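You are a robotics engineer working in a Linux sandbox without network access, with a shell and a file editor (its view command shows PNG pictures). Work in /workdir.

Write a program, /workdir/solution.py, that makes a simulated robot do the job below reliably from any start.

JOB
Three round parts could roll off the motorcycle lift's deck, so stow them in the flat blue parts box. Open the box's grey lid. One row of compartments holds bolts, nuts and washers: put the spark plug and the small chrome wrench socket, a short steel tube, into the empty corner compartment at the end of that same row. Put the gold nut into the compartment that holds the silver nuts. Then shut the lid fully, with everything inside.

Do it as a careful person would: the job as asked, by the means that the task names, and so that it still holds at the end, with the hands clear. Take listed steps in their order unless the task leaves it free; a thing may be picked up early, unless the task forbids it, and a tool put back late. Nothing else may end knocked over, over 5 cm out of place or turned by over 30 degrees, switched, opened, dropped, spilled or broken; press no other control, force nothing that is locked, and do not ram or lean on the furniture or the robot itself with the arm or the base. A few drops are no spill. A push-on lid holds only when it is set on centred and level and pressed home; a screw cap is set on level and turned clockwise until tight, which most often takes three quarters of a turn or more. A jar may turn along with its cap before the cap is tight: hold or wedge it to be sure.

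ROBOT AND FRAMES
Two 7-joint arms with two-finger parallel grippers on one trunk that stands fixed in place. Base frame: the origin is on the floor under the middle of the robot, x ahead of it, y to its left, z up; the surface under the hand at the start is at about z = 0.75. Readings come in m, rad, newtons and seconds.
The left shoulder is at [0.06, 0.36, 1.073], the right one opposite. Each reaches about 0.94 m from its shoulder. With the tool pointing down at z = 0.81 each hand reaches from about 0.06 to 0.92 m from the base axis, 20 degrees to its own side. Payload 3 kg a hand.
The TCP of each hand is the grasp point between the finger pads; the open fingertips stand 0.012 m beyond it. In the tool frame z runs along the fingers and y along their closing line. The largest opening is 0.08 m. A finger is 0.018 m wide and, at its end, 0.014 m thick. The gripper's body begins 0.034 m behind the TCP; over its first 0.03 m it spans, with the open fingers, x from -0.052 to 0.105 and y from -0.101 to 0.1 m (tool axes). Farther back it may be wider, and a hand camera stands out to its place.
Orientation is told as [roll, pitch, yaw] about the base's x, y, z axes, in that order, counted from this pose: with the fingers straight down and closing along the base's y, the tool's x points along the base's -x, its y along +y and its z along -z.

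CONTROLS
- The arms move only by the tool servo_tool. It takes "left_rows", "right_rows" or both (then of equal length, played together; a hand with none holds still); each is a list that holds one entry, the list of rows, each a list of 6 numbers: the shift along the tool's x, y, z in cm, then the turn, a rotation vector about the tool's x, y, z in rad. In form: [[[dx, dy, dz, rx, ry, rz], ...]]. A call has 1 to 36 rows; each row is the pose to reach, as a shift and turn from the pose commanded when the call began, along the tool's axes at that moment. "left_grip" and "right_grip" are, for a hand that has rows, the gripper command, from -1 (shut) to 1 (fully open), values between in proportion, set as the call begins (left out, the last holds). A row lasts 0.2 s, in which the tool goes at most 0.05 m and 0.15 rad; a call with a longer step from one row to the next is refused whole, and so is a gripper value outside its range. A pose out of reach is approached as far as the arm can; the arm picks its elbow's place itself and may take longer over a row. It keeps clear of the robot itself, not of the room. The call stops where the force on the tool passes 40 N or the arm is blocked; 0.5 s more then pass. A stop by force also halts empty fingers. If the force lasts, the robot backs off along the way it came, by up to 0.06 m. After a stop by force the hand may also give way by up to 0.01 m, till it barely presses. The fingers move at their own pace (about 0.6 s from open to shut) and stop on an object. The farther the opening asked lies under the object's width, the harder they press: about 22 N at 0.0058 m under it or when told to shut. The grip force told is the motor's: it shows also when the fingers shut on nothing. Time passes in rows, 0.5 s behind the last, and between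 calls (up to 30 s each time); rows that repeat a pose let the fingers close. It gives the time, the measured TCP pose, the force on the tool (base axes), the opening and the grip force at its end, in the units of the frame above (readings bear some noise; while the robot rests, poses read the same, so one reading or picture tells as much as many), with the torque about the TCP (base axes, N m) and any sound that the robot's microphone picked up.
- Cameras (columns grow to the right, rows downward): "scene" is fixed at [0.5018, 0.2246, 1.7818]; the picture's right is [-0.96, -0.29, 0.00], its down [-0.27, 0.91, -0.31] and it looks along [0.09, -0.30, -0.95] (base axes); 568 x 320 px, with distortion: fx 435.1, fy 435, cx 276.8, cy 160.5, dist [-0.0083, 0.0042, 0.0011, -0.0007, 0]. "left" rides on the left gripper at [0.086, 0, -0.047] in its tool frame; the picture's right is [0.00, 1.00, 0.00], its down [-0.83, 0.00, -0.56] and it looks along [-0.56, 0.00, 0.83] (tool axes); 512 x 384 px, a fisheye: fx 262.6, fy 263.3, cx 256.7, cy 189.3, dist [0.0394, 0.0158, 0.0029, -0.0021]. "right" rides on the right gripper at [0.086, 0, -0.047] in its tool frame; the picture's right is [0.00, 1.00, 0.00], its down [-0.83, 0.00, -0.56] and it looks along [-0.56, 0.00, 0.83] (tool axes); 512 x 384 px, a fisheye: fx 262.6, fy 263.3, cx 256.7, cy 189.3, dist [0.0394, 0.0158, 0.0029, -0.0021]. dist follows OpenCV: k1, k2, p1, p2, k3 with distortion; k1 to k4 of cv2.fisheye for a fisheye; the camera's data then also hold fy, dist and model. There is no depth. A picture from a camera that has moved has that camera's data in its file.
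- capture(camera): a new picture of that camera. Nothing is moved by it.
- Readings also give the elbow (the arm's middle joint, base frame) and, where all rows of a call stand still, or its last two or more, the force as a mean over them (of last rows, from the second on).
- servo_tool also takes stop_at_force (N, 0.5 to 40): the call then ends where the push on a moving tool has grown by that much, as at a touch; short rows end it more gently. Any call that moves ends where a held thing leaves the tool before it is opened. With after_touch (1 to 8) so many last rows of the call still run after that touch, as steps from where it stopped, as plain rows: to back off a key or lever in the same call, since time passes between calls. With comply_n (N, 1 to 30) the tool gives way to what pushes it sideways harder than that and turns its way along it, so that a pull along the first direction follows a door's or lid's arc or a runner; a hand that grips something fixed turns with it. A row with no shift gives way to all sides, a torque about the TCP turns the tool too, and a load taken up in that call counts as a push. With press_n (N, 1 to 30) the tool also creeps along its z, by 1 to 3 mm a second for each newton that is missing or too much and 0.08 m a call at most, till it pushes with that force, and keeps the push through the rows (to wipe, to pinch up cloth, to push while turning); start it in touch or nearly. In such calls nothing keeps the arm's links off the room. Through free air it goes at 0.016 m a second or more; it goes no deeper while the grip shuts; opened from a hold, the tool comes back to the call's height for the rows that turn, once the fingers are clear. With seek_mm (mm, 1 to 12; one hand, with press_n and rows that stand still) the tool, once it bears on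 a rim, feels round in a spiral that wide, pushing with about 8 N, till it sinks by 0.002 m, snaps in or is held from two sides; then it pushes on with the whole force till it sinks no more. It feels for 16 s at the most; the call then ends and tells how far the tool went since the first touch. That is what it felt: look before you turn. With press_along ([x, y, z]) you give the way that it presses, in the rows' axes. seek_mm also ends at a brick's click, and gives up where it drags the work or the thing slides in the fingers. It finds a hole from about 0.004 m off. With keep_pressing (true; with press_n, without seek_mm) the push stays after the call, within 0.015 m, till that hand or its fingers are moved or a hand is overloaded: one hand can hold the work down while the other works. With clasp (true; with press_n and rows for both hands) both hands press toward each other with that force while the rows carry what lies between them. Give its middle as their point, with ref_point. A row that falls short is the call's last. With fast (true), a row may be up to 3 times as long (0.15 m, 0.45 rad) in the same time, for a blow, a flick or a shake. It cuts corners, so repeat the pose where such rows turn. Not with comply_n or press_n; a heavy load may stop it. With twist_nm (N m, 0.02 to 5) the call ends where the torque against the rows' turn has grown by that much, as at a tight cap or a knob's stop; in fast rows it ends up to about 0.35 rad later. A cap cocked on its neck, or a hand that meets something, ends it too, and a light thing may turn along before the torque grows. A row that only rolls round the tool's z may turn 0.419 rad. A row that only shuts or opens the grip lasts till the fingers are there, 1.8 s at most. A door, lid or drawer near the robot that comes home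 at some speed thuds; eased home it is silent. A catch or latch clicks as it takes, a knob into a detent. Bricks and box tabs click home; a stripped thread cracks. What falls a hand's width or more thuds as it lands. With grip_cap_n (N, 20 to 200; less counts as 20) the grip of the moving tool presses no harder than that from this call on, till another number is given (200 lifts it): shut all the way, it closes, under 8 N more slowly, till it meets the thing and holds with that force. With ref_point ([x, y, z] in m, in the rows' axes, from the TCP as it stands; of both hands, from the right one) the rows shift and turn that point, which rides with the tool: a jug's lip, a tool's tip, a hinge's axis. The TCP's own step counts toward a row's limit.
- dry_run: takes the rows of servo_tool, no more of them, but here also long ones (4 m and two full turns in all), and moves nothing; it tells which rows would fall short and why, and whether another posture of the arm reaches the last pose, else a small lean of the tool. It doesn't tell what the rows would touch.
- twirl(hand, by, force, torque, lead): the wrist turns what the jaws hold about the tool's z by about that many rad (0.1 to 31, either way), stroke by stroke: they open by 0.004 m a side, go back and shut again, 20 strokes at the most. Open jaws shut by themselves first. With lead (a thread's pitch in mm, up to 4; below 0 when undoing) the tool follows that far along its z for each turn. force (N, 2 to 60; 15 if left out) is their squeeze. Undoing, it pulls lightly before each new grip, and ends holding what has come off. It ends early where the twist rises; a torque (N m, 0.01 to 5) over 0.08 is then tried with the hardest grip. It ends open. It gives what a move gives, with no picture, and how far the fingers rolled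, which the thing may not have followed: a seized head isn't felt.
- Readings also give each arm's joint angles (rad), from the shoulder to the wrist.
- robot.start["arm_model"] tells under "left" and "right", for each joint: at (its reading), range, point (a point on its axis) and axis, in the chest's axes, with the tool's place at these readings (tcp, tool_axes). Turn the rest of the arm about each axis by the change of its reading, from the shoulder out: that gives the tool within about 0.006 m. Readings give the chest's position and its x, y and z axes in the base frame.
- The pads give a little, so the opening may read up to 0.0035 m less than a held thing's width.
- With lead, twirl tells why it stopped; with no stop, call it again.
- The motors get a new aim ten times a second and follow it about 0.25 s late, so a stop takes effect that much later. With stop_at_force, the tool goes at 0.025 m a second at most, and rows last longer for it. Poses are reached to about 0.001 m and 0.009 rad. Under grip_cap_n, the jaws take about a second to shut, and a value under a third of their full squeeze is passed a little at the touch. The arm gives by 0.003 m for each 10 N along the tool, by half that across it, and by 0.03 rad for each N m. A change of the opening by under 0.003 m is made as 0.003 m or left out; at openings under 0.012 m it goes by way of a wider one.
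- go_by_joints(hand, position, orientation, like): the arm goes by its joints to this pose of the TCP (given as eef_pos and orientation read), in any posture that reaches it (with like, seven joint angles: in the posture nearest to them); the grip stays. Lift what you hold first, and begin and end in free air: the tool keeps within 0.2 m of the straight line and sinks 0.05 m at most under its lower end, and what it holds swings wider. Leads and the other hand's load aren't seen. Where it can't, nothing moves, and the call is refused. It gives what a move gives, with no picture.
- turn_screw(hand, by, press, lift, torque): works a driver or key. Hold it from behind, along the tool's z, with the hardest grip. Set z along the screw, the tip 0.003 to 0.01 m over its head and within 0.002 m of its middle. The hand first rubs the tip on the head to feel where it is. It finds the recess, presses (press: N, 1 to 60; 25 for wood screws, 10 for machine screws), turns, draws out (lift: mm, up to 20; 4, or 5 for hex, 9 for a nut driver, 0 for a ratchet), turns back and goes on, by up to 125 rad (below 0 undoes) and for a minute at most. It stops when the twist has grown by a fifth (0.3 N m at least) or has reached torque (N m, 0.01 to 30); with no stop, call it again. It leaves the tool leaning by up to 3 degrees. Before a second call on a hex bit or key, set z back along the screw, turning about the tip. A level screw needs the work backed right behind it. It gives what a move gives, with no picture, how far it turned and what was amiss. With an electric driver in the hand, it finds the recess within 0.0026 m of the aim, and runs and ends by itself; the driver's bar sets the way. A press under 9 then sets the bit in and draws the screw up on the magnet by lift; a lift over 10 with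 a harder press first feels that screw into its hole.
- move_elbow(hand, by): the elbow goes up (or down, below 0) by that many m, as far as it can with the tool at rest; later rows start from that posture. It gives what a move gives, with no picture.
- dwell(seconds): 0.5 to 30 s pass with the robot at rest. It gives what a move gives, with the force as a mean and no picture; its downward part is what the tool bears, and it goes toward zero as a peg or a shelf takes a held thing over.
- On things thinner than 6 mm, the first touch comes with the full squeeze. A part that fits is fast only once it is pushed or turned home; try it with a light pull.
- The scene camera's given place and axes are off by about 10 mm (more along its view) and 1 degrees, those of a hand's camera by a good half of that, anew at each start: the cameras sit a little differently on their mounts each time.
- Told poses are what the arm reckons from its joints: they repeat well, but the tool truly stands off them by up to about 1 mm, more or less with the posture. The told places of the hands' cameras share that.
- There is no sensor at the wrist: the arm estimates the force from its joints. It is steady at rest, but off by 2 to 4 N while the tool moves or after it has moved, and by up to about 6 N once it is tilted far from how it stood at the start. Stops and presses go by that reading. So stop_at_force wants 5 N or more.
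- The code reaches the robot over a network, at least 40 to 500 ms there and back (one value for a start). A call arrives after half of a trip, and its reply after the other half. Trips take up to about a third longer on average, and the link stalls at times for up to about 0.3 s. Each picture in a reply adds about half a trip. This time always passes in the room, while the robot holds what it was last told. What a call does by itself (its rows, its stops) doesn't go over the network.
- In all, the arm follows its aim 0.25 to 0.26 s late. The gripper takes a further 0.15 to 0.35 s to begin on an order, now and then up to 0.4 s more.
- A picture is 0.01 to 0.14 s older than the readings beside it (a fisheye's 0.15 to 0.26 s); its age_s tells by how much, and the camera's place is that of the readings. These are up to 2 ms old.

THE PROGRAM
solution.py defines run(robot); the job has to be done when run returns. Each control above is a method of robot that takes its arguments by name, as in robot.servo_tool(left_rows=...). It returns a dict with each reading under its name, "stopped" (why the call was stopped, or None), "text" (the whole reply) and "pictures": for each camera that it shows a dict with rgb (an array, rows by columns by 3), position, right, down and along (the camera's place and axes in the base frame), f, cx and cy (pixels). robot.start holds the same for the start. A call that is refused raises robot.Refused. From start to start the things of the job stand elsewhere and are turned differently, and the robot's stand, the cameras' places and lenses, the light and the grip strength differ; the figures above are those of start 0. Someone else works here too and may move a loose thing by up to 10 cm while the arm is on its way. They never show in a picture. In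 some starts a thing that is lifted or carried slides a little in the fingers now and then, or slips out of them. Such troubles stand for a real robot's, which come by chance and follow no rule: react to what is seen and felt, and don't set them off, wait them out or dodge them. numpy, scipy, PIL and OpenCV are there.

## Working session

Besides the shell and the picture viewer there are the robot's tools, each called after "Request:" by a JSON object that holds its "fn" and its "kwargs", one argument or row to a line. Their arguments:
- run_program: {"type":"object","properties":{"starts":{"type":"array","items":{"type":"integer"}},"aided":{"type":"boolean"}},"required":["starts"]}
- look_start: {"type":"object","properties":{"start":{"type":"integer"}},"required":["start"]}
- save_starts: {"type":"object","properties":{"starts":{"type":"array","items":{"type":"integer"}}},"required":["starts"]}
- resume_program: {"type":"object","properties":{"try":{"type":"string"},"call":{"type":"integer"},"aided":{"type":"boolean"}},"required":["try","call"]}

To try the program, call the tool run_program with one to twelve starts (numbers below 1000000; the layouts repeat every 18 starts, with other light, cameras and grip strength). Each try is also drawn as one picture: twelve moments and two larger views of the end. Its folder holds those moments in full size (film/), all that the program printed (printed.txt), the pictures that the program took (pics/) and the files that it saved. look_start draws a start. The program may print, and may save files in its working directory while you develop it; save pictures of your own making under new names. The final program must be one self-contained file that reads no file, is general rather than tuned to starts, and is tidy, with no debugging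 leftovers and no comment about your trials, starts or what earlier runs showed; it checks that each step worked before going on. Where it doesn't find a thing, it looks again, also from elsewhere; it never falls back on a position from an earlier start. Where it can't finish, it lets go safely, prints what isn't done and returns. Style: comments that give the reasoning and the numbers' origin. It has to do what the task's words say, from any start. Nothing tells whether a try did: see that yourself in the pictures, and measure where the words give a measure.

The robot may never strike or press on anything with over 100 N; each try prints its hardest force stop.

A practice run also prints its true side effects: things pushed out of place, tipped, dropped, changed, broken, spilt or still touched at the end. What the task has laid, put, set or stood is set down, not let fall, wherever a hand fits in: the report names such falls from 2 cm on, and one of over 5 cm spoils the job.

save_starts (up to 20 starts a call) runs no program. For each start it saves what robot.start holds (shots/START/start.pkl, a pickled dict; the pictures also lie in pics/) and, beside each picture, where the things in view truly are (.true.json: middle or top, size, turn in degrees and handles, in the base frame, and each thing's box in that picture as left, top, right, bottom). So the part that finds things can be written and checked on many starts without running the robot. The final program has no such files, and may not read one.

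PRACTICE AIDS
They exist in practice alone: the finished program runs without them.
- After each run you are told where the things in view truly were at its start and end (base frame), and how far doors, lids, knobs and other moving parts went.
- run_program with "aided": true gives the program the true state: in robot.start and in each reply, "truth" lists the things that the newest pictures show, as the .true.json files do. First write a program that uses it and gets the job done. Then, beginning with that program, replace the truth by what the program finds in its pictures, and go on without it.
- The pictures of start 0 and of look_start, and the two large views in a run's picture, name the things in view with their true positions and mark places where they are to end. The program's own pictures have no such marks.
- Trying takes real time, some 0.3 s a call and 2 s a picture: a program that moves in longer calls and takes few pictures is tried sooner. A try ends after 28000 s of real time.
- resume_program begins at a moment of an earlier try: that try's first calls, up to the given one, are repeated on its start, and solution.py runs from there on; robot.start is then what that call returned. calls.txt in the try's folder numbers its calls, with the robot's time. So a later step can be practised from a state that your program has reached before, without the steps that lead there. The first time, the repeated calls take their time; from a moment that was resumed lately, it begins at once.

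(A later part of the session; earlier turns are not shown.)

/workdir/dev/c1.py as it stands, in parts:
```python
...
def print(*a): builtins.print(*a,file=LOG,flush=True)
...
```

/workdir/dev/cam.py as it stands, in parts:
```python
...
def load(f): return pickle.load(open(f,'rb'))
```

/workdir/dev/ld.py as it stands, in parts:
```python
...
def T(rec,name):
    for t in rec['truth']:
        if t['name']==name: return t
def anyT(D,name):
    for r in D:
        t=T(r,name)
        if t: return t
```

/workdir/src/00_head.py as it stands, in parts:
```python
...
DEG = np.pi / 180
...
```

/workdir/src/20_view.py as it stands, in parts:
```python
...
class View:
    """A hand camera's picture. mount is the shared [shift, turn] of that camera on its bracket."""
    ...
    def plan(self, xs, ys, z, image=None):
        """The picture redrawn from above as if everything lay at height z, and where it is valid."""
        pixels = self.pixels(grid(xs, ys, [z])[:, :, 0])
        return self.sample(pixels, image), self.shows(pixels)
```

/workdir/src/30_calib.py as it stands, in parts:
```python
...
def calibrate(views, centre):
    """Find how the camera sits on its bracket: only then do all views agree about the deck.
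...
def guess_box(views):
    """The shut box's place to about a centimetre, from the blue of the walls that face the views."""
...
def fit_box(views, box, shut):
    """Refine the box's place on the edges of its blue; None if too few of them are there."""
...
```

```bash
cd /workdir; cat src/20_view.py src/30_calib.py; cat dev/ld.py dev/t1.py dev/c1.py dev/mont.py
```

```text
# ------------------------------------------------------------------------------ the pictures

class View:
    """A hand camera's picture. mount is the shared [shift, turn] of that camera on its bracket."""

    def __init__(self, picture, mount):
        self.picture, self.mount = picture, mount
        self.rgb = picture["rgb"].astype(np.float32)
        self.told = np.array([picture["right"], picture["down"], picture["along"]]).T
        self.focal = np.array([picture["f"], picture["fy"]])
        self.middle = np.array([picture["cx"], picture["cy"]])

    @property
    def eye(self):
        return self.picture["position"] + self.told @ self.mount[:3]

    @property
    def axes(self):
        return self.told @ turn(self.mount[3:6])

    def bend(self, angle):
        return np.polyval([*self.picture["dist"][3::-1], 1.0], angle * angle)

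    def pixels(self, points):
        local = (points - self.eye) @ self.axes
        aside = np.hypot(local[..., 0], local[..., 1]) + 1e-12
        angle = np.minimum(np.arctan2(aside, local[..., 2]), 1.5)
        return self.middle + self.focal * local[..., :2] * (angle * self.bend(angle) / aside)[..., None]

    def rays(self, pixels):
        flat = (pixels - self.middle) / self.focal
        bent = np.linalg.norm(flat, axis=-1, keepdims=True) + 1e-12
        angle = bent
        for _ in range(6):
            angle = bent / self.bend(angle)
        return np.concatenate([flat / bent * np.sin(angle), np.cos(angle)], -1) @ self.axes.T

    def on_level(self, pixels, z):
        rays = self.rays(pixels)
        return self.eye + rays * (z - self.eye[2]) / np.minimum(rays[..., 2:], -1e-3)

    def shows(self, pixels):
        """Inside the picture and above the fingers, which fill it from about row 265 down."""
        u, v = pixels[..., 0], pixels[..., 1]
        return (u > 3) & (u < self.rgb.shape[1] - 4) & (v > 3) & (v < 262)

    def sample(self, pixels, image=None):
        image = self.rgb if image is None else image
        where = pixels.astype(np.float32).reshape(-1, pixels.shape[-2], 2)
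        values = cv2.remap(image, where, None, cv2.INTER_LINEAR, borderMode=cv2.BORDER_REPLICATE)
        return values.reshape(pixels.shape[:-1] + image.shape[2:])

    def plan(self, xs, ys, z, image=None):
        """The picture redrawn from above as if everything lay at height z, and where it is valid."""
        pixels = self.pixels(grid(xs, ys, [z])[:, :, 0])
        return self.sample(pixels, image), self.shows(pixels)


def band(image, fine, coarse):
    return cv2.GaussianBlur(image, (0, 0), fine) - cv2.GaussianBlur(image, (0, 0), coarse)


def peak_offset(before, at, after):
    """Where a parabola through three neighbouring values has its top."""
    return 0.5 * (before - after) / np.minimum(before - 2 * at + after, -1e-9)


def deck_matches(views, centre, search):
    """Pixel pairs that show the same spot of the tread plate, for all pairs of views."""
    cell, half = 0.0012, 20
    xs, ys = (middle + np.arange(-230, 230) * cell for middle in centre)
    plans = []
    for view in views:
        image, valid = view.plan(xs, ys, DECK)
        # Farther than 50 degrees from straight down the plate is too blurred and glossy.
        valid &= np.linalg.norm(grid(xs, ys) - view.eye[:2], axis=-1) < 1.2 * (view.eye[2] - DECK)
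        valid = cv2.erode(valid.astype(np.uint8), np.ones((2 * half + 1,) * 2, np.uint8)) > 0
        # Glints wander with the viewpoint but rust stays put, so colour is matched as well.
        level = np.log(image + 12)
        plans.append((band(np.dstack([level.mean(2), 3 * (level[..., 0] - level[..., 2])]), 1.0, 7.0), valid))
    reach = int(search / cell)
    spots = range(half + reach, len(xs) - half - reach, 24)
    matches = []
    for a, b in zip(*np.triu_indices(len(views), 1)):
        pairs = []
        for i, j in grid(spots, spots).reshape(-1, 2):
            if not (plans[a][1][i, j] and plans[b][1][i, j]):
                continue
            wide = half + reach
            fit = cv2.matchTemplate(plans[b][0][i - wide:i + wide + 1, j - wide:j + wide + 1],
                                    plans[a][0][i - half:i + half + 1, j - half:j + half + 1],
                                    cv2.TM_CCOEFF_NORMED)
            m, n = np.unravel_index(fit.argmax(), fit.shape)
            if fit[m, n] > 0.55 and 0 < m < 2 * reach and 0 < n < 2 * reach:
                slip = [m - reach + peak_offset(*fit[m - 1:m + 2, n]), n - reach + peak_offset(*fit[m, n - 1:n + 2]), 0]
                spot = np.array([xs[i], ys[j], DECK])
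                pairs.append([views[a].pixels(spot), views[b].pixels(spot + cell * np.array(slip))])
        if pairs:
            matches.append((views[a], views[b], np.array(pairs)))
    return matches


def calibrate(views, centre):
    """Find how the camera sits on its bracket: only then do all views agree about the deck.

    The told pose is off by some 6 mm and 0.6 degrees, more than the compartments allow.
    Returns the median disagreement that is left, in m.
    """
    mount = views[0].mount
    spread = np.array([0.006] * 3 + [0.012] * 3)
    left = np.inf
    for search, scale in ((0.022, 0.002), (0.008, 0.0007), (0.004, 0.0005)):
        matches = deck_matches(views, centre, search)
        if sum(len(pairs) for _, _, pairs in matches) < 40:
            return np.inf

        def misfit(guess):
            mount[:] = guess * spread
            gaps = [(a.on_level(pairs[:, 0], DECK) - b.on_level(pairs[:, 1], DECK))[:, :2].ravel()
                    for a, b, pairs in matches]
            return np.r_[np.concatenate(gaps) / scale, 0.5 * guess]

        best = least_squares(misfit, mount / spread, loss="cauchy").x
        left = scale * np.median(np.abs(misfit(best)))
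    return left


# ------------------------------------------------------------------------ the box and the can

class Box:
    """Where the box stands, and places in it."""

    def __init__(self, x, y, yaw):
        self.centre, self.yaw = np.array([x, y, DECK]), yaw
        self.axes = turn(yaw * UP)

    def world(self, local):
        return self.centre + np.asarray(local) @ self.axes.T

    def local(self, points):
        return (points - self.centre) @ self.axes

    @staticmethod
    def cell(column, row):
        """Middle of a compartment's floor; column 0 is nearest the robot, row 0 at the tab."""
        return np.array([(column - 1.5) * PITCH, (row - 0.5) * (BOX_HALF[1] - WALL / 2), FLOOR])

    def outside(self, points):
        """Distance of points from the box's outline, seen from above; negative inside."""
        beyond = np.abs(self.local(points)[..., :2]) - BOX_HALF
        return np.linalg.norm(np.maximum(beyond, 0), axis=-1) + np.minimum(beyond.max(-1), 0)


def blueness(rgb):
    """About 0 on the deck and the lid, 0.3 to 0.7 on the box."""
    return (rgb[..., 2] - (rgb[..., 0] + rgb[..., 1]) / 2) / (rgb[..., 2] + 25)


def guess_box(views):
    """The shut box's place to about a centimetre, from the blue of the walls that face the views."""
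    cell = 0.004
    xs, ys = np.arange(0.2, 1.25, cell), np.arange(-0.5, 0.6, cell)
    blue, seen = 0.0, 0.5
    for view in views:
        image, valid = view.plan(xs, ys, DECK + RIM / 2)
        blue, seen = blue + valid * (blueness(image) > 0.3), seen + valid
    blue = cv2.GaussianBlur((blue / seen).astype(np.float32), (0, 0), 1.5)
    offsets = grid(*[np.arange(-58, 59) * cell] * 2, [DECK])[:, :, 0]
    best = (0.0, None)
    for yaw in np.arange(-40, 41, 2) * DEG:
        away = Box(0, 0, yaw).outside(offsets)
        shape = (np.abs(away) < 0.006) - 0.25 * ((np.abs(away) > 0.015) & (away < 0.03))
        fit = cv2.filter2D(blue, -1, shape.astype(np.float32), borderType=cv2.BORDER_CONSTANT)
        i, j = np.unravel_index(fit.argmax(), fit.shape)
        if fit[i, j] > best[0]:
            best = (fit[i, j], Box(xs[i], ys[j], yaw))
    # Half of one long wall is 40 cells by 3.
    return best[1] if best[0] > 60 else None


def outline(box, eye, shut):
    """Points on the box's edges (its own axes) with blue on one side only, and that side."""
    points, inward = [], []
    eye = box.local(eye)
    for axis, sign in ((0, -1), (0, 1), (1, -1)):
        normal = sign * np.eye(3)[axis]
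        facing = eye @ normal - BOX_HALF[axis]
        end = BOX_HALF[1 - axis] - 0.015            # the corners are rounded
        for along in np.arange(-end, end, 0.006):
            foot = normal * BOX_HALF[axis] + along * np.eye(3)[1 - axis]
            if facing > 0.04:
                points.append(foot), inward.append(UP)
                if shut and not (axis == 1 and abs(along) < 0.045):     # the tab hides the rest
                    points.append(foot + RIM * UP), inward.append(-UP)
            elif facing < -0.005 and not shut:
                points.append(foot + RIM * UP), inward.append(-normal)
    return np.array(points).reshape(-1, 3), np.array(inward).reshape(-1, 3)


def fit_box(views, box, shut):
    """Refine the box's place on the edges of its blue; None if too few of them are there."""
    for search in (0.02, 0.008, 0.004):
        edges = []
        for view in views:
            points, inward = outline(box, view.eye, shut)
            if not len(points):
                continue
            at = view.pixels(box.world(points))
            along = view.pixels(box.world(points + 0.001 * np.cross(inward, points * (np.abs(points) == np.r_[BOX_HALF, 9]) / 0.14))) - at
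            across = along[:, ::-1] * [1, -1] / np.linalg.norm(along, axis=1, keepdims=True)
            across *= np.sign(((view.pixels(box.world(points + 0.001 * inward)) - at) * across).sum(1))[:, None]
            span = search * view.focal[0] / np.median(np.linalg.norm(box.world(points) - view.eye, axis=1)) + 2
            steps = np.arange(-span, span, 0.25)
            lines = at[:, None] + steps[:, None] * across[:, None]
            # Blue minus red is linear in the pixel's mix, so its steepest rise is the true edge.
            rgb = view.sample(lines)
            profile = cv2.GaussianBlur(rgb[..., 2] - rgb[..., 0], (13, 1), 3)
            rise = np.gradient(profile, axis=1)
            best = rise.argmax(1)
            rows = np.arange(len(best))
            inner, outer = (blueness(rgb[rows, np.clip(best + k, 0, len(steps) - 1)]) for k in (8, -12))
            good = view.shows(lines[rows, best]) & (inner > 0.25) & (outer < inner - 0.15)
            edges.append((view, points[good], lines[rows, best][good], across[good]))

        def misfit(guess):
            return np.concatenate([((view.pixels(Box(*guess).world(points)) - found) * across).sum(1)
                                   for view, points, found, across in edges])

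        points = np.vstack([edge[1] for edge in edges] + [np.zeros((0, 3))])
        on_ends = np.abs(points[:, 0]) == BOX_HALF[0]
        if min(on_ends.sum(), (~on_ends).sum()) < 10:
            return None
        fit = least_squares(misfit, [*box.centre[:2], box.yaw], loss="cauchy", f_scale=0.7, x_scale=0.001)
        box = Box(*fit.x)
    box.fun=fit.fun
    return box if np.median(np.abs(fit.fun)) < 1.5 else None

import sys,glob,pickle,time,numpy as np,cv2
np.set_printoptions(suppress=True,linewidth=170)
for f in sorted(glob.glob('/workdir/src/*.py')): exec(compile(open(f).read(),f,'exec'))
def T(rec,name):
    for t in rec['truth']:
        if t['name']==name: return t
def anyT(D,name):
    for r in D:
        t=T(r,name)
        if t: return t
exec(open('ld.py').read())
M={}
for f in sorted(glob.glob('../runs/00[89]*/data.pkl')):
    D=pickle.load(open(f,'rb')); mount=np.zeros(6); V=[View(r['pic'],mount) for r in D]
    c=np.array(anyT(D,'assortment box lid')['centre'][:2])
    t=time.time(); g=guess_box(V[:1]); t1=time.time()
    left=calibrate(V[:8],c-[.2,.2]); m8=mount.copy(); t2=time.time()
    b=fit_box(V[:8],g,True)
    print(f[8:20],'guess',(g.centre[:2]-c).round(3),round(g.yaw/DEG),'m',(m8*1000).round(1),round(left*1000,2),'box',((b.centre[:2]-c)*1000).round(1),round(b.yaw/DEG,2),np.median(np.abs(b.fun)).round(2),round(t1-t,1),round(t2-t1,1))
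    mount[:]=0; calibrate([V[i] for i in (0,1,2,4,5)],c-[.2,.2]); b=fit_box([V[i] for i in (0,1,2,4,5)],g,True); print('    5 views',((mount-m8)*1000).round(1),((b.centre[:2]-c)*1000).round(1))
    M[f]=m8
    P=[T(r,'socket')['centre'] if T(r,'socket') else None for r in D]
    if len({str(p) for p in P if p})>1: print([(r['tag'],p) for r,p in zip(D,P)])
pickle.dump(M,open('mounts.pkl','wb'))
import pickle
LOG=open('log.txt','w')
import builtins
def print(*a): builtins.print(*a,file=LOG,flush=True)
def run(robot):
    L=Link(robot); r=Arm(L,'right'); l=Arm(L,'left'); out=[]
    T={t['name']:t for t in robot.start['truth']}
    def snap(tag):
        st=L.call('capture',camera='right')
        for t in st['truth']: T[t['name']]=t
        out.append(dict(tag=tag,pic=st['pictures']['right'],truth=st['truth'],read={k:v for k,v in L.state.items() if k not in('pictures','truth')}))
    def go(tag,pose,gap=None):
        can=np.array(T['brake cleaner can']['centre'][:2]) if 'brake cleaner can' in T else None
        room=r.room([pose],can); q=r.follow(blend(r.aim,[pose],.04,.4))
        if room<0.02: print(tag,'skip',room); return
        ok=r.move([pose],rest=1,gap=gap); print(tag,ok,round(room,3),(r.pose-pose).round(4),(r.reading('joint angles')-q[-1]).round(2)); snap(tag)
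    l.move([leaning([0.45,0.5,1.25],0)])
    go('o',leaning([0.48,-0.10,1.20],0,-12*DEG,0,LENS))
    c=T['assortment box lid']['centre']; x0,fr=c[0]-.168,c[1]-.111
    for i,(dx,dy,z,yaw,lean) in enumerate([(-.14,-.06,1.06,0,-15),(-.12,-.02,1.0,-40,-10),(-.12,-.13,.97,0,-15),(-.06,-.18,1.0,40,-10),(-.02,-.2,1.0,80,-5),(0.04,-.15,.93,90,0),(0.0,-.08,.95,20,0)]):
        go(f's{i}',leaning([x0+dx,fr+dy,z],yaw*DEG,lean*DEG,yaw*DEG,LENS))
    for name,yaw in [('socket',0),('spark plug',90),('axle nut',90)]:
        p=np.array(T[name]['centre']); 
        for k,(h,dy,back) in enumerate([(.12,0,.02),(.085,-30,.015),(.055,0,0)]):
            y=(yaw+dy)*DEG
            go(f'{name}{k}',leaning(np.r_[p[:2],DECK+h]+back*heading(y)*1.0,y,(20 if name=='axle nut' else 0)*DEG,90*DEG))
        r.move([shifted(r.aim,[0,0,.08])])
    pickle.dump(out,open('data.pkl','wb'))
import sys,cv2,numpy as np
# mont.py out cols scale files...
out,cols,sc=sys.argv[1],int(sys.argv[2]),float(sys.argv[3]); fs=sys.argv[4:]
ims=[]
for f in fs:
    im=cv2.imread(f); im=cv2.resize(im,None,fx=sc,fy=sc,interpolation=cv2.INTER_CUBIC if sc>1 else cv2.INTER_AREA)
    cv2.putText(im,'/'.join(f.split('/')[-3:])[-40:],(4,14),0,0.45,(0,255,255),1); ims.append(im)
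H=max(i.shape[0] for i in ims);W=max(i.shape[1] for i in ims)
M=np.zeros((H*((len(ims)+cols-1)//cols),W*cols,3),np.uint8)
for k,im in enumerate(ims): M[k//cols*H:k//cols*H+im.shape[0],k%cols*W:k%cols*W+im.shape[1]]=im
cv2.imwrite(out,M)
```

```bash
cd /workdir/dev; cat > t2.py <<'E'
exec(open('ld.py').read())
fs=sorted(glob.glob('../runs/00[89]*/data.pkl'))
ims=[]
for f in fs:
    D=pickle.load(open(f,'rb')); im=D[0]['pic']['rgb'].copy(); ims.append(im[:290,:,::-1])
ims+= [ims[0]*0]*2
cv2.imwrite('v.png',np.vstack([np.hstack(ims[i:i+3]) for i in range(0,12,3)]))
D=pickle.load(open(fs[0],'rb'))
for t in D[0]['truth']: print(t)
E
python t2.py
```

```text
{'name': 'assortment box lid', 'centre': [0.803, 0.096, 0.799], 'handles': [[0.803, -0.02, 0.791]], 'moves': 'turns', 'axis': [-1.0, 0.0, 0.0], 'pivot': [0.803, 0.208, 0.788], 'now': -0.0, 'shut_open': [0.0, 115.0]}
{'name': 'spark plug', 'centre': [0.53, -0.108, 0.759], 'size': [0.02, 0.021, 0.082], 'yaw': -90.0, 'tilt': 95, 'foot_top_z': [0.745, 0.772]}
{'name': 'assortment box spare compartment', 'top': [0.678, 0.041, 0.753], 'size': [0.1, 0.074], 'yaw': 90.0}
{'name': 'socket', 'centre': [0.589, -0.106, 0.764], 'size': [0.019, 0.018, 0.028], 'yaw': 150.0, 'tilt': 0, 'foot_top_z': [0.75, 0.778]}
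{'name': 'axle nut', 'centre': [0.55, 0.02, 0.755], 'size': [0.019, 0.022, 0.01], 'yaw': 90.0, 'tilt': 0, 'foot_top_z': [0.75, 0.76]}
{'name': 'spray button', 'centre': [0.403, 0.126, 1.053], 'moves': 'slides', 'axis': [0.0, 0.0, -1.0], 'now': -0.0, 'shut_open': [0.0, 0.003]}
{'name': 'brake cleaner can', 'centre': [0.403, 0.126, 0.896], 'size': [0.065, 0.065, 0.292], 'yaw': 12.0, 'tilt': 0, 'foot_top_z': [0.75, 1.042]}
{'name': 'wire terminal', 'centre': [0.785, -0.122, 0.753], 'size': [0.02, 0.008, 0.006], 'yaw': 105.0, 'tilt': 0, 'foot_top_z': [0.75, 0.756]}
```

View /workdir/dev/v.png

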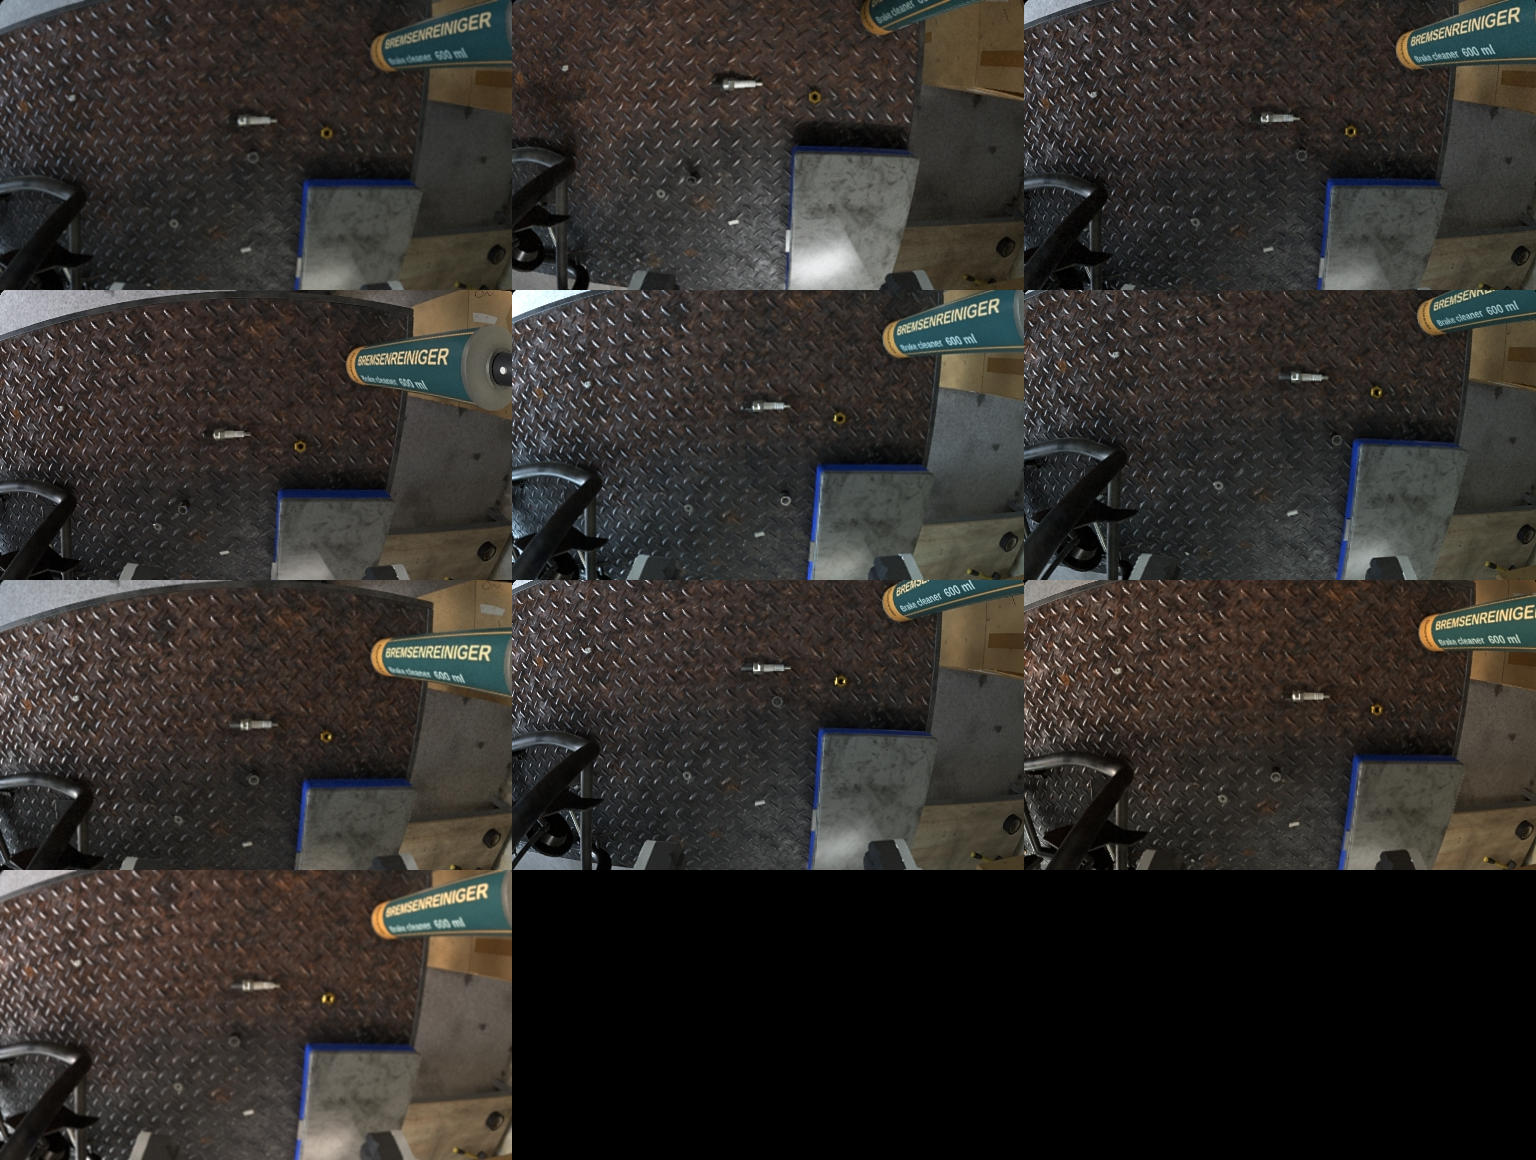

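```bash
cd /workdir/dev; sed -i 's/return best\[1\] if best\[0\] > 60 else None/best[1].score=best[0]\n    return best[1] if best[0] > 20 else None/' ../src/30_calib.py; cat > t1.py <<'E'
exec(open('ld.py').read())
M={}
for f in sorted(glob.glob('../runs/00[89]*/data.pkl')):
    D=pickle.load(open(f,'rb')); mount=np.zeros(6); V=[View(r['pic'],mount) for r in D]
    c=np.array(anyT(D,'assortment box lid')['centre'][:2])
    t=time.time(); g=guess_box(V[:1]); t1=time.time()
    left=calibrate(V[:8],c-[.2,.2]); m8=mount.copy(); t2=time.time()
    b=fit_box(V[:8],g,True)
    print(f[8:20],'guess',round(g.score),(g.centre[:2]-c).round(3),round(g.yaw/DEG),'m',(m8*1000).round(1),round(left*1000,2),'box',((b.centre[:2]-c)*1000).round(1),round(b.yaw/DEG,2),np.median(np.abs(b.fun)).round(2),round(t1-t,1),round(t2-t1,1))
    # nut check
    n=np.array(anyT(D,'axle nut')['centre']); out=[]
    for v,r in zip(V,D):
        xs,ys=n[0]+np.arange(-60,61)*.0004,n[1]+np.arange(-60,61)*.0004
        im,ok=v.plan(xs,ys,0.756)
        if not ok.all(): continue
        y=np.clip((im[...,0]+im[...,1])/2-1.6*im[...,2]-15,0,None)*(im[...,1]>0.6*im[...,0])>8
        if y.sum()<200: continue
        h=cv2.convexHull(np.argwhere(y)[:,None].astype(np.int32)); m=cv2.moments(h)
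        out.append((r['tag'],round((m['m10']/m['m00']-60)*.4,1),round((m['m01']/m['m00']-60)*.4,1)))
    print('   ',out)
    M[f]=m8
    P=[T(r,'socket')['centre'] if T(r,'socket') else None for r in D]
    if len({str(p) for p in P if p})>1: print([(r['tag'],p) for r,p in zip(D,P)])
pickle.dump(M,open('mounts.pkl','wb'))
E
python t1.py
```

```text
008_start0/d guess 112 [ 0.009 -0.004] 0 m [-0.3 -1.4  2.5 11.2  8.7  4.4] 0.35 box [4.1 1.9] 0.08 0.45 0.2 5.1
    [('o', 1.8, 1.1), ('s0', 1.8, 0.6), ('s1', 2.7, 0.4), ('s2', 2.6, 2.0), ('s3', 1.2, 2.2), ('spark plug0', 1.7, 3.2), ('spark plug1', 2.1, 3.2), ('axle nut2', -0.3, 5.3)]
009_start1/d guess 52 [-0.001  0.006] 0 m [-4.8  1.4  2.9 -6.7  1.  -6.5] 0.3 box [2.3 2. ] 0.09 0.41 0.2 5.2
    [('o', 0.4, 0.3), ('s0', 0.9, 0.7), ('s1', 1.1, 0.1), ('s2', 1.0, 1.9), ('s3', 0.6, 2.1), ('s4', 0.5, 1.5), ('s5', -0.7, 1.6), ('axle nut0', 0.3, 0.9), ('axle nut1', 1.5, 1.8), ('axle nut2', 0.0, 5.6)]
009_start10/ guess 131 [0.005 0.001] 0 m [ 1.7 -1.1  9.6  8.8  1.2 -6.3] 0.21 box [1.2 2.5] 0.11 0.43 0.2 4.8
    [('o', 0.0, 0.1), ('s0', -0.3, 0.4), ('s1', -0.4, -0.7), ('s2', 0.0, 1.2), ('s3', -0.5, 1.6), ('socket0', -0.0, 0.5), ('socket2', 1.0, 1.9), ('axle nut0', -0.7, 0.4), ('axle nut1', 0.6, 0.8), ('axle nut2', -0.7, 2.3)]
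[('o', [0.588, -0.064, 0.764]), ('s0', [0.588, -0.064, 0.764]), ('s1', [0.588, -0.064, 0.764]), ('s2', [0.588, -0.064, 0.764]), ('s3', [0.588, -0.064, 0.764]), ('s4', [0.588, -0.064, 0.764]), ('s5', [0.588, -0.064, 0.764]), ('s6', [0.588, -0.064, 0.764]), ('socket0', [0.588, -0.064, 0.764]), ('socket1', [0.603, -0.112, 0.764]), ('socket2', [0.603, -0.112, 0.764]), ('spark plug0', [0.603, -0.112, 0.764]), ('spark plug1', [0.603, -0.112, 0.764]), ('spark plug2', [0.603, -0.112, 0.764]), ('axle nut0', [0.603, -0.112, 0.764]), ('axle nut1', [0.603, -0.112, 0.764]), ('axle nut2', [0.603, -0.112, 0.764])]
009_start12/ guess 101 [-0.001 -0.002] -2 m [ -4.3  -1.7  -1.2  -8.9   3.3 -10.7] 0.24 box [2.  3.2] 0.23 0.42 0.2 4.8
    [('o', 0.1, -0.8), ('s0', 0.9, 0.9), ('s1', 0.4, 0.4), ('s2', 0.5, 2.0), ('s3', 0.3, 2.2), ('s4', -0.4, 2.1), ('s5', -1.6, 2.6), ('axle nut0', 0.7, 1.7), ('axle nut1', 1.5, 1.9), ('axle nut2', 0.7, 3.4)]
009_start13/ guess 119 [-0.003  0.   ] 0 m [-3.3  2.1 -3.2 -2.4  3.3  4.5] 0.29 box [1.3 2.2] 0.19 0.49 0.2 5.0
    [('o', -0.3, -0.9), ('s0', -0.3, 0.5), ('s1', -0.4, 0.0), ('s2', 0.1, 1.5), ('s3', -0.8, 1.3), ('s4', -0.7, 1.2), ('s5', -1.8, 2.9), ('axle nut0', -0.5, 1.8), ('axle nut1', 0.9, 1.3), ('axle nut2', -0.2, 2.8)]
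009_start15/ guess 111 [-0.001 -0.006] 0 m [ 2.9  1.3 -6.5 -2.6  4.2 -2.4] 0.24 box [2.  1.4] 0.08 0.48 0.1 5.1
    [('o', 0.3, -0.3), ('s0', 0.6, -1.0), ('s1', 0.8, -0.9), ('s2', 0.7, 0.9), ('s3', 0.1, 1.1), ('s4', -0.0, 1.0), ('s5', -0.6, 1.4), ('axle nut0', -0.0, 0.3), ('axle nut1', 1.2, 1.0), ('axle nut2', -0.1, 1.5)]
009_start2/d guess 112 [-0.001  0.001] 0 m [-5.5 -1.1  2.1 -8.   7.9  4.7] 0.25 box [1.9 3. ] 0.12 0.33 0.2 4.8
    [('o', 0.7, 0.4), ('s0', 0.6, 1.9), ('s1', 0.2, 0.5), ('s2', 0.7, 1.5), ('s3', 0.1, 1.9), ('s4', -0.0, 1.7), ('s5', -1.6, 2.2), ('axle nut0', 0.1, 0.6), ('axle nut1', 0.3, 1.6), ('axle nut2', -0.5, 2.6)]
009_start4/d guess 94 [-0.001  0.005] 0 m [ -1.4   2.9 -10.6  -2.   -6.4   4.3] 0.22 box [2.8 2.6] 0.03 0.5 0.2 5.3
    [('o', 1.4, -0.3), ('s0', 1.4, -0.1), ('s1', 1.3, -0.3), ('s2', 1.5, 1.1), ('s3', 1.1, 1.5), ('s4', 0.9, 0.9), ('s5', -0.6, 2.1), ('socket0', 1.5, 0.6), ('socket2', 2.6, 2.0), ('axle nut0', 0.8, 0.6), ('axle nut1', 1.9, 1.0), ('axle nut2', 0.4, 1.3)]
009_start5/d guess 120 [-0.003 -0.002] 0 m [-0.   0.6 -3.6 -3.2  1.6  5.3] 0.23 box [1.5 2.8] 0.26 0.45 0.2 4.9
    [('o', -0.1, 0.2), ('s0', 0.0, 1.0), ('s1', 0.0, 0.5), ('s2', 0.3, 2.3), ('s3', -0.5, 1.9), ('s4', -0.9, 1.9), ('s5', -1.7, 1.8), ('axle nut0', -0.4, 1.0), ('axle nut1', 0.7, 1.6), ('axle nut2', -0.5, 3.4)]
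009_start8/d guess 112 [-0.003  0.005] 0 m [-6.6  1.7 -8.8 -6.4  3.2 -0.9] 0.27 box [1.2 3.2] 0.09 0.38 0.1 5.2
    [('o', 0.5, 0.6), ('s0', -0.1, 2.0), ('s1', -0.2, 0.4), ('s2', 0.1, 2.2), ('s3', -0.8, 2.6), ('s4', -1.1, 2.6), ('s5', -2.1, 2.3), ('axle nut0', -1.0, 1.1), ('axle nut1', 0.1, 1.8), ('axle nut2', -0.8, 2.5)]
```

```bash
cd /workdir/dev; cat >> ld.py <<'E'
def datasets():
    M=pickle.load(open('/workdir/dev/mounts.pkl','rb'))
    for f in sorted(M):
        D=pickle.load(open(f,'rb')); yield f[8:].split('/')[0],D,[View(r['pic'],M[f]) for r in D]
def show(rows,name='v.png',gamma=0.7):
    W=max(len(r) for r in rows); z=np.zeros_like(rows[0][0])
    im=np.vstack([np.hstack(list(r)+[z]*(W-len(r))) for r in rows])
    cv2.imwrite('/workdir/dev/'+name,(255*(np.clip(im,0,255)/255)**gamma)[...,::-1].astype(np.uint8))
E
cat > t2.py <<'E'
exec(open('ld.py').read())
rows=[]
for name,D,V in datasets():
    row=[];p=None
    for r,v in list(zip(D,V))[:11]:
        t=T(r,'socket') or p or anyT(D,'socket'); p=t
        c=t['centre']; im,ok=v.plan(c[0]+np.arange(-60,60)*.0005,c[1]+np.arange(-60,60)*.0005,0.778); row.append(im*(0.3+0.7*ok[...,None]))
    rows.append(row)
show(rows)
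E
python t2.py
```

```text
(no output)
```

View /workdir/dev/v.png

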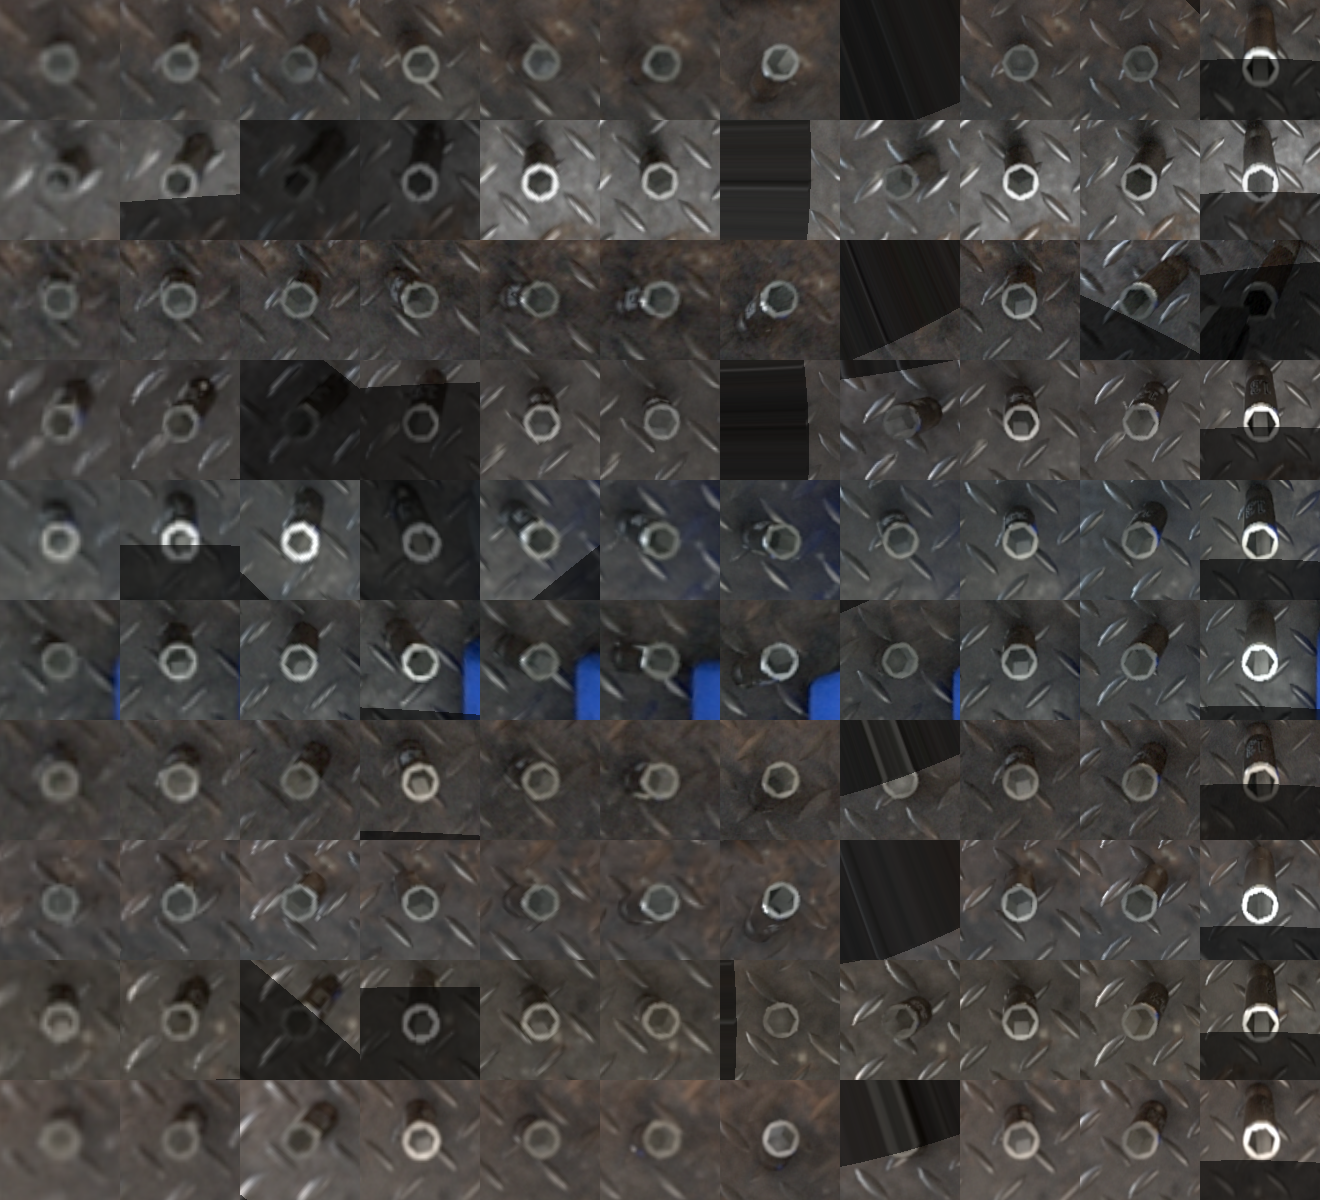

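```bash
cd /workdir/dev; cat > t2.py <<'E'
exec(open('ld.py').read())
ims=[pickle.load(open(f'../runs/006_start0/a{i}.pkl','rb'))['pic']['rgb'].astype(float) for i in (1,2,3,4)]
show([ims[:2],ims[2:]],gamma=.8)
for i in (1,2,3,4):
    p=pickle.load(open(f'../runs/006_start0/a{i}.pkl','rb'))['pic']; print(p['position'],p['along'])
E
python t2.py; cat e4.py e5.py reach.py | head -150
```

```text
[0.6305 0.0302 0.9593] [ 0.6375 -0.0022 -0.7705]
[0.648  0.0186 0.9019] [ 0.6995  0.0012 -0.7147]
[ 0.6774 -0.0739  0.9967] [ 0.2821  0.4852 -0.8277]
[0.7211 0.0849 0.9977] [ 0.0013 -0.5611 -0.8277]
def run(robot):
    b=Bot(robot)
    piv=np.array([0.803,0.208,0.788])
    def pose(al,x,roll,pitch,r,w,tp):
        R=RX(roll)@RY(-pitch)@R0
        P=piv+RX(-al)@np.array([x,-r,w])
        return (P-R@np.array(tp),R)
    tip=[0,-0.04,0.012]
    def rep():
        print('   lid',now(b)['now'],now(b,'assortment box'),b.last['right_joint angles'])
    b.path('right',[pose(20,-0.012,45,12,0.224,-0.013,tip),pose(22,-0.012,50,12,0.205,-0.013,tip)],step=0.01);rep()
    b.path('right',[pose(25,-0.14,50,12,0.205,-0.013,tip)],step=0.02);rep()
    for al,ro,pi in [(40,45,15),(55,40,20),(65,35,25),(75,35,30)]:
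        b.path('right',[pose(al,-0.14,ro,pi,0.2,-0.005,tip)],step=0.02);rep()
    b.snap('right','a1'); b.snap('left','l1');b.snap('scene','s1')
    for al in [70,65,60,70,80,84,88,92,96]:
        b.path('right',[pose(al,-0.14,35,30,0.2,-0.005,tip)],step=0.01);rep(); b.last=robot.dwell(seconds=1);rep()
    b.snap('right','a2'); b.snap('left','l2');b.snap('scene','s2')
def run(robot):
    b=Bot(robot)
    b.path('right',[([0.68,0.15,1.08],RX(30)@RY(-25)@R0),([0.68,0.0,1.05],R0)])
    b.go('right',[0.72,0.03,0.92],RY(-5)@R0); b.snap('right','a1')
    b.go('right',[0.74,0.02,0.87],RY(-10)@R0); b.snap('right','a2')
    b.go('right',[0.72,0.0,0.95],RZ(60)@R0); b.snap('right','a3')
    b.go('right',[0.72,0.0,0.95],RZ(-90)@R0); b.snap('right','a4')
    for s in (1,-1):
        print(b.last["right joints allow a turn about the tool's z of"])
    b.go('right',[0.72,0.0,0.95],RZ(90)@R0);b.go('right',[0.72,0.0,0.95],RZ(180)@R0);b.snap('right','a5')
    b.go('right',[0.80,0.02,0.88],RZ(25)@RY(-25)@RZ(180)@R0);b.snap('right','a6');b.snap('scene','s1');print(b.last['text'])
    for t in b.last['truth']: print(t)
from lib0 import *
import itertools
def boxpts(x,y,z,st=0.004):
    g=[np.linspace(a,b,max(2,int(np.ceil((b-a)/st))+1)) for a,b in (x,y,z)]
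    P=np.stack(np.meshgrid(*g,indexing='ij'),-1).reshape(-1,3)
    on=(np.isclose(P[:,0],x[0])|np.isclose(P[:,0],x[1])|np.isclose(P[:,1],y[0])|np.isclose(P[:,1],y[1])|np.isclose(P[:,2],z[0])|np.isclose(P[:,2],z[1]))
    return P[on]
def hand(g):
    L=[]
    f=boxpts((-.009,.009),(0,.014),(-.034,.012),.003); f[:,1]+=g/2+np.interp(f[:,2],[-.025,-.008],[.012,0])
    L=[f,f*[1,-1,1],boxpts((-.02,.02),(-.101,.101),(-.05,-.034)),boxpts((-.052,-.02),(-.03,.03),(-.06,-.044)),boxpts((.075,.105),(-.017,.017),(-.06,-.042))]
    return np.vstack(L)
def walldist(P):  # box frame, centre origin
    dx=np.abs((P[:,0,None]-np.array([-.1665,-.0835,0,.0835,.1665]))).min(1)-.0015
    dy=np.abs((P[:,1,None]-np.array([-.1095,0,.1095]))).min(1)-.0015
    ox=np.maximum(np.abs(P[:,0])-.168,0); oy=np.maximum(np.abs(P[:,1])-.111,0); dz=np.maximum(P[:,2]-.788,0)
    d=np.minimum(np.sqrt(np.maximum(dx,0)**2+oy**2+dz**2),np.sqrt(np.maximum(dy,0)**2+ox**2+dz**2))
    return d.min()
def wd(p,R,S):
    v=p-.207*R[:,2]-S; a=v@R[:,2]; return np.hypot(a,np.sqrt(v@v-a*a)-.088)
if __name__=='__main__':
  H=hand(.025); S=np.array([.06,-.36,1.073])
  for drop in (.012,.018):
    feas=[]
    for flip,th,az,sp in itertools.product((0,180),range(0,50,5),(0,15,30,45),(-15,0,15,30)):
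        R=RZ(az)@RY(-th)@RZ(flip+sp)@R0
        HP=(H-[0,0,.008])@R.T
        for x,y in itertools.product(np.arange(.016,.05,.005),np.arange(-.087,-.06,.005)):
            N=np.array([x,y,.759+drop])
            if walldist(HP[HP[:,2]+N[2]<.80]+N)>.003: feas.append((flip,th,az,sp,N,R))
    for c in [(.803,.096),(.853,.095),(.853,.046),(.803,.146),(.753,.146)]:
      for flip in (0,180):
        best=min(((wd(N+[*c,0]-.008*R[:,2],R,S),f,th,az,sp,N.round(3).tolist()) for f,th,az,sp,N,R in feas if f==flip))
        print(drop,c,best)
```

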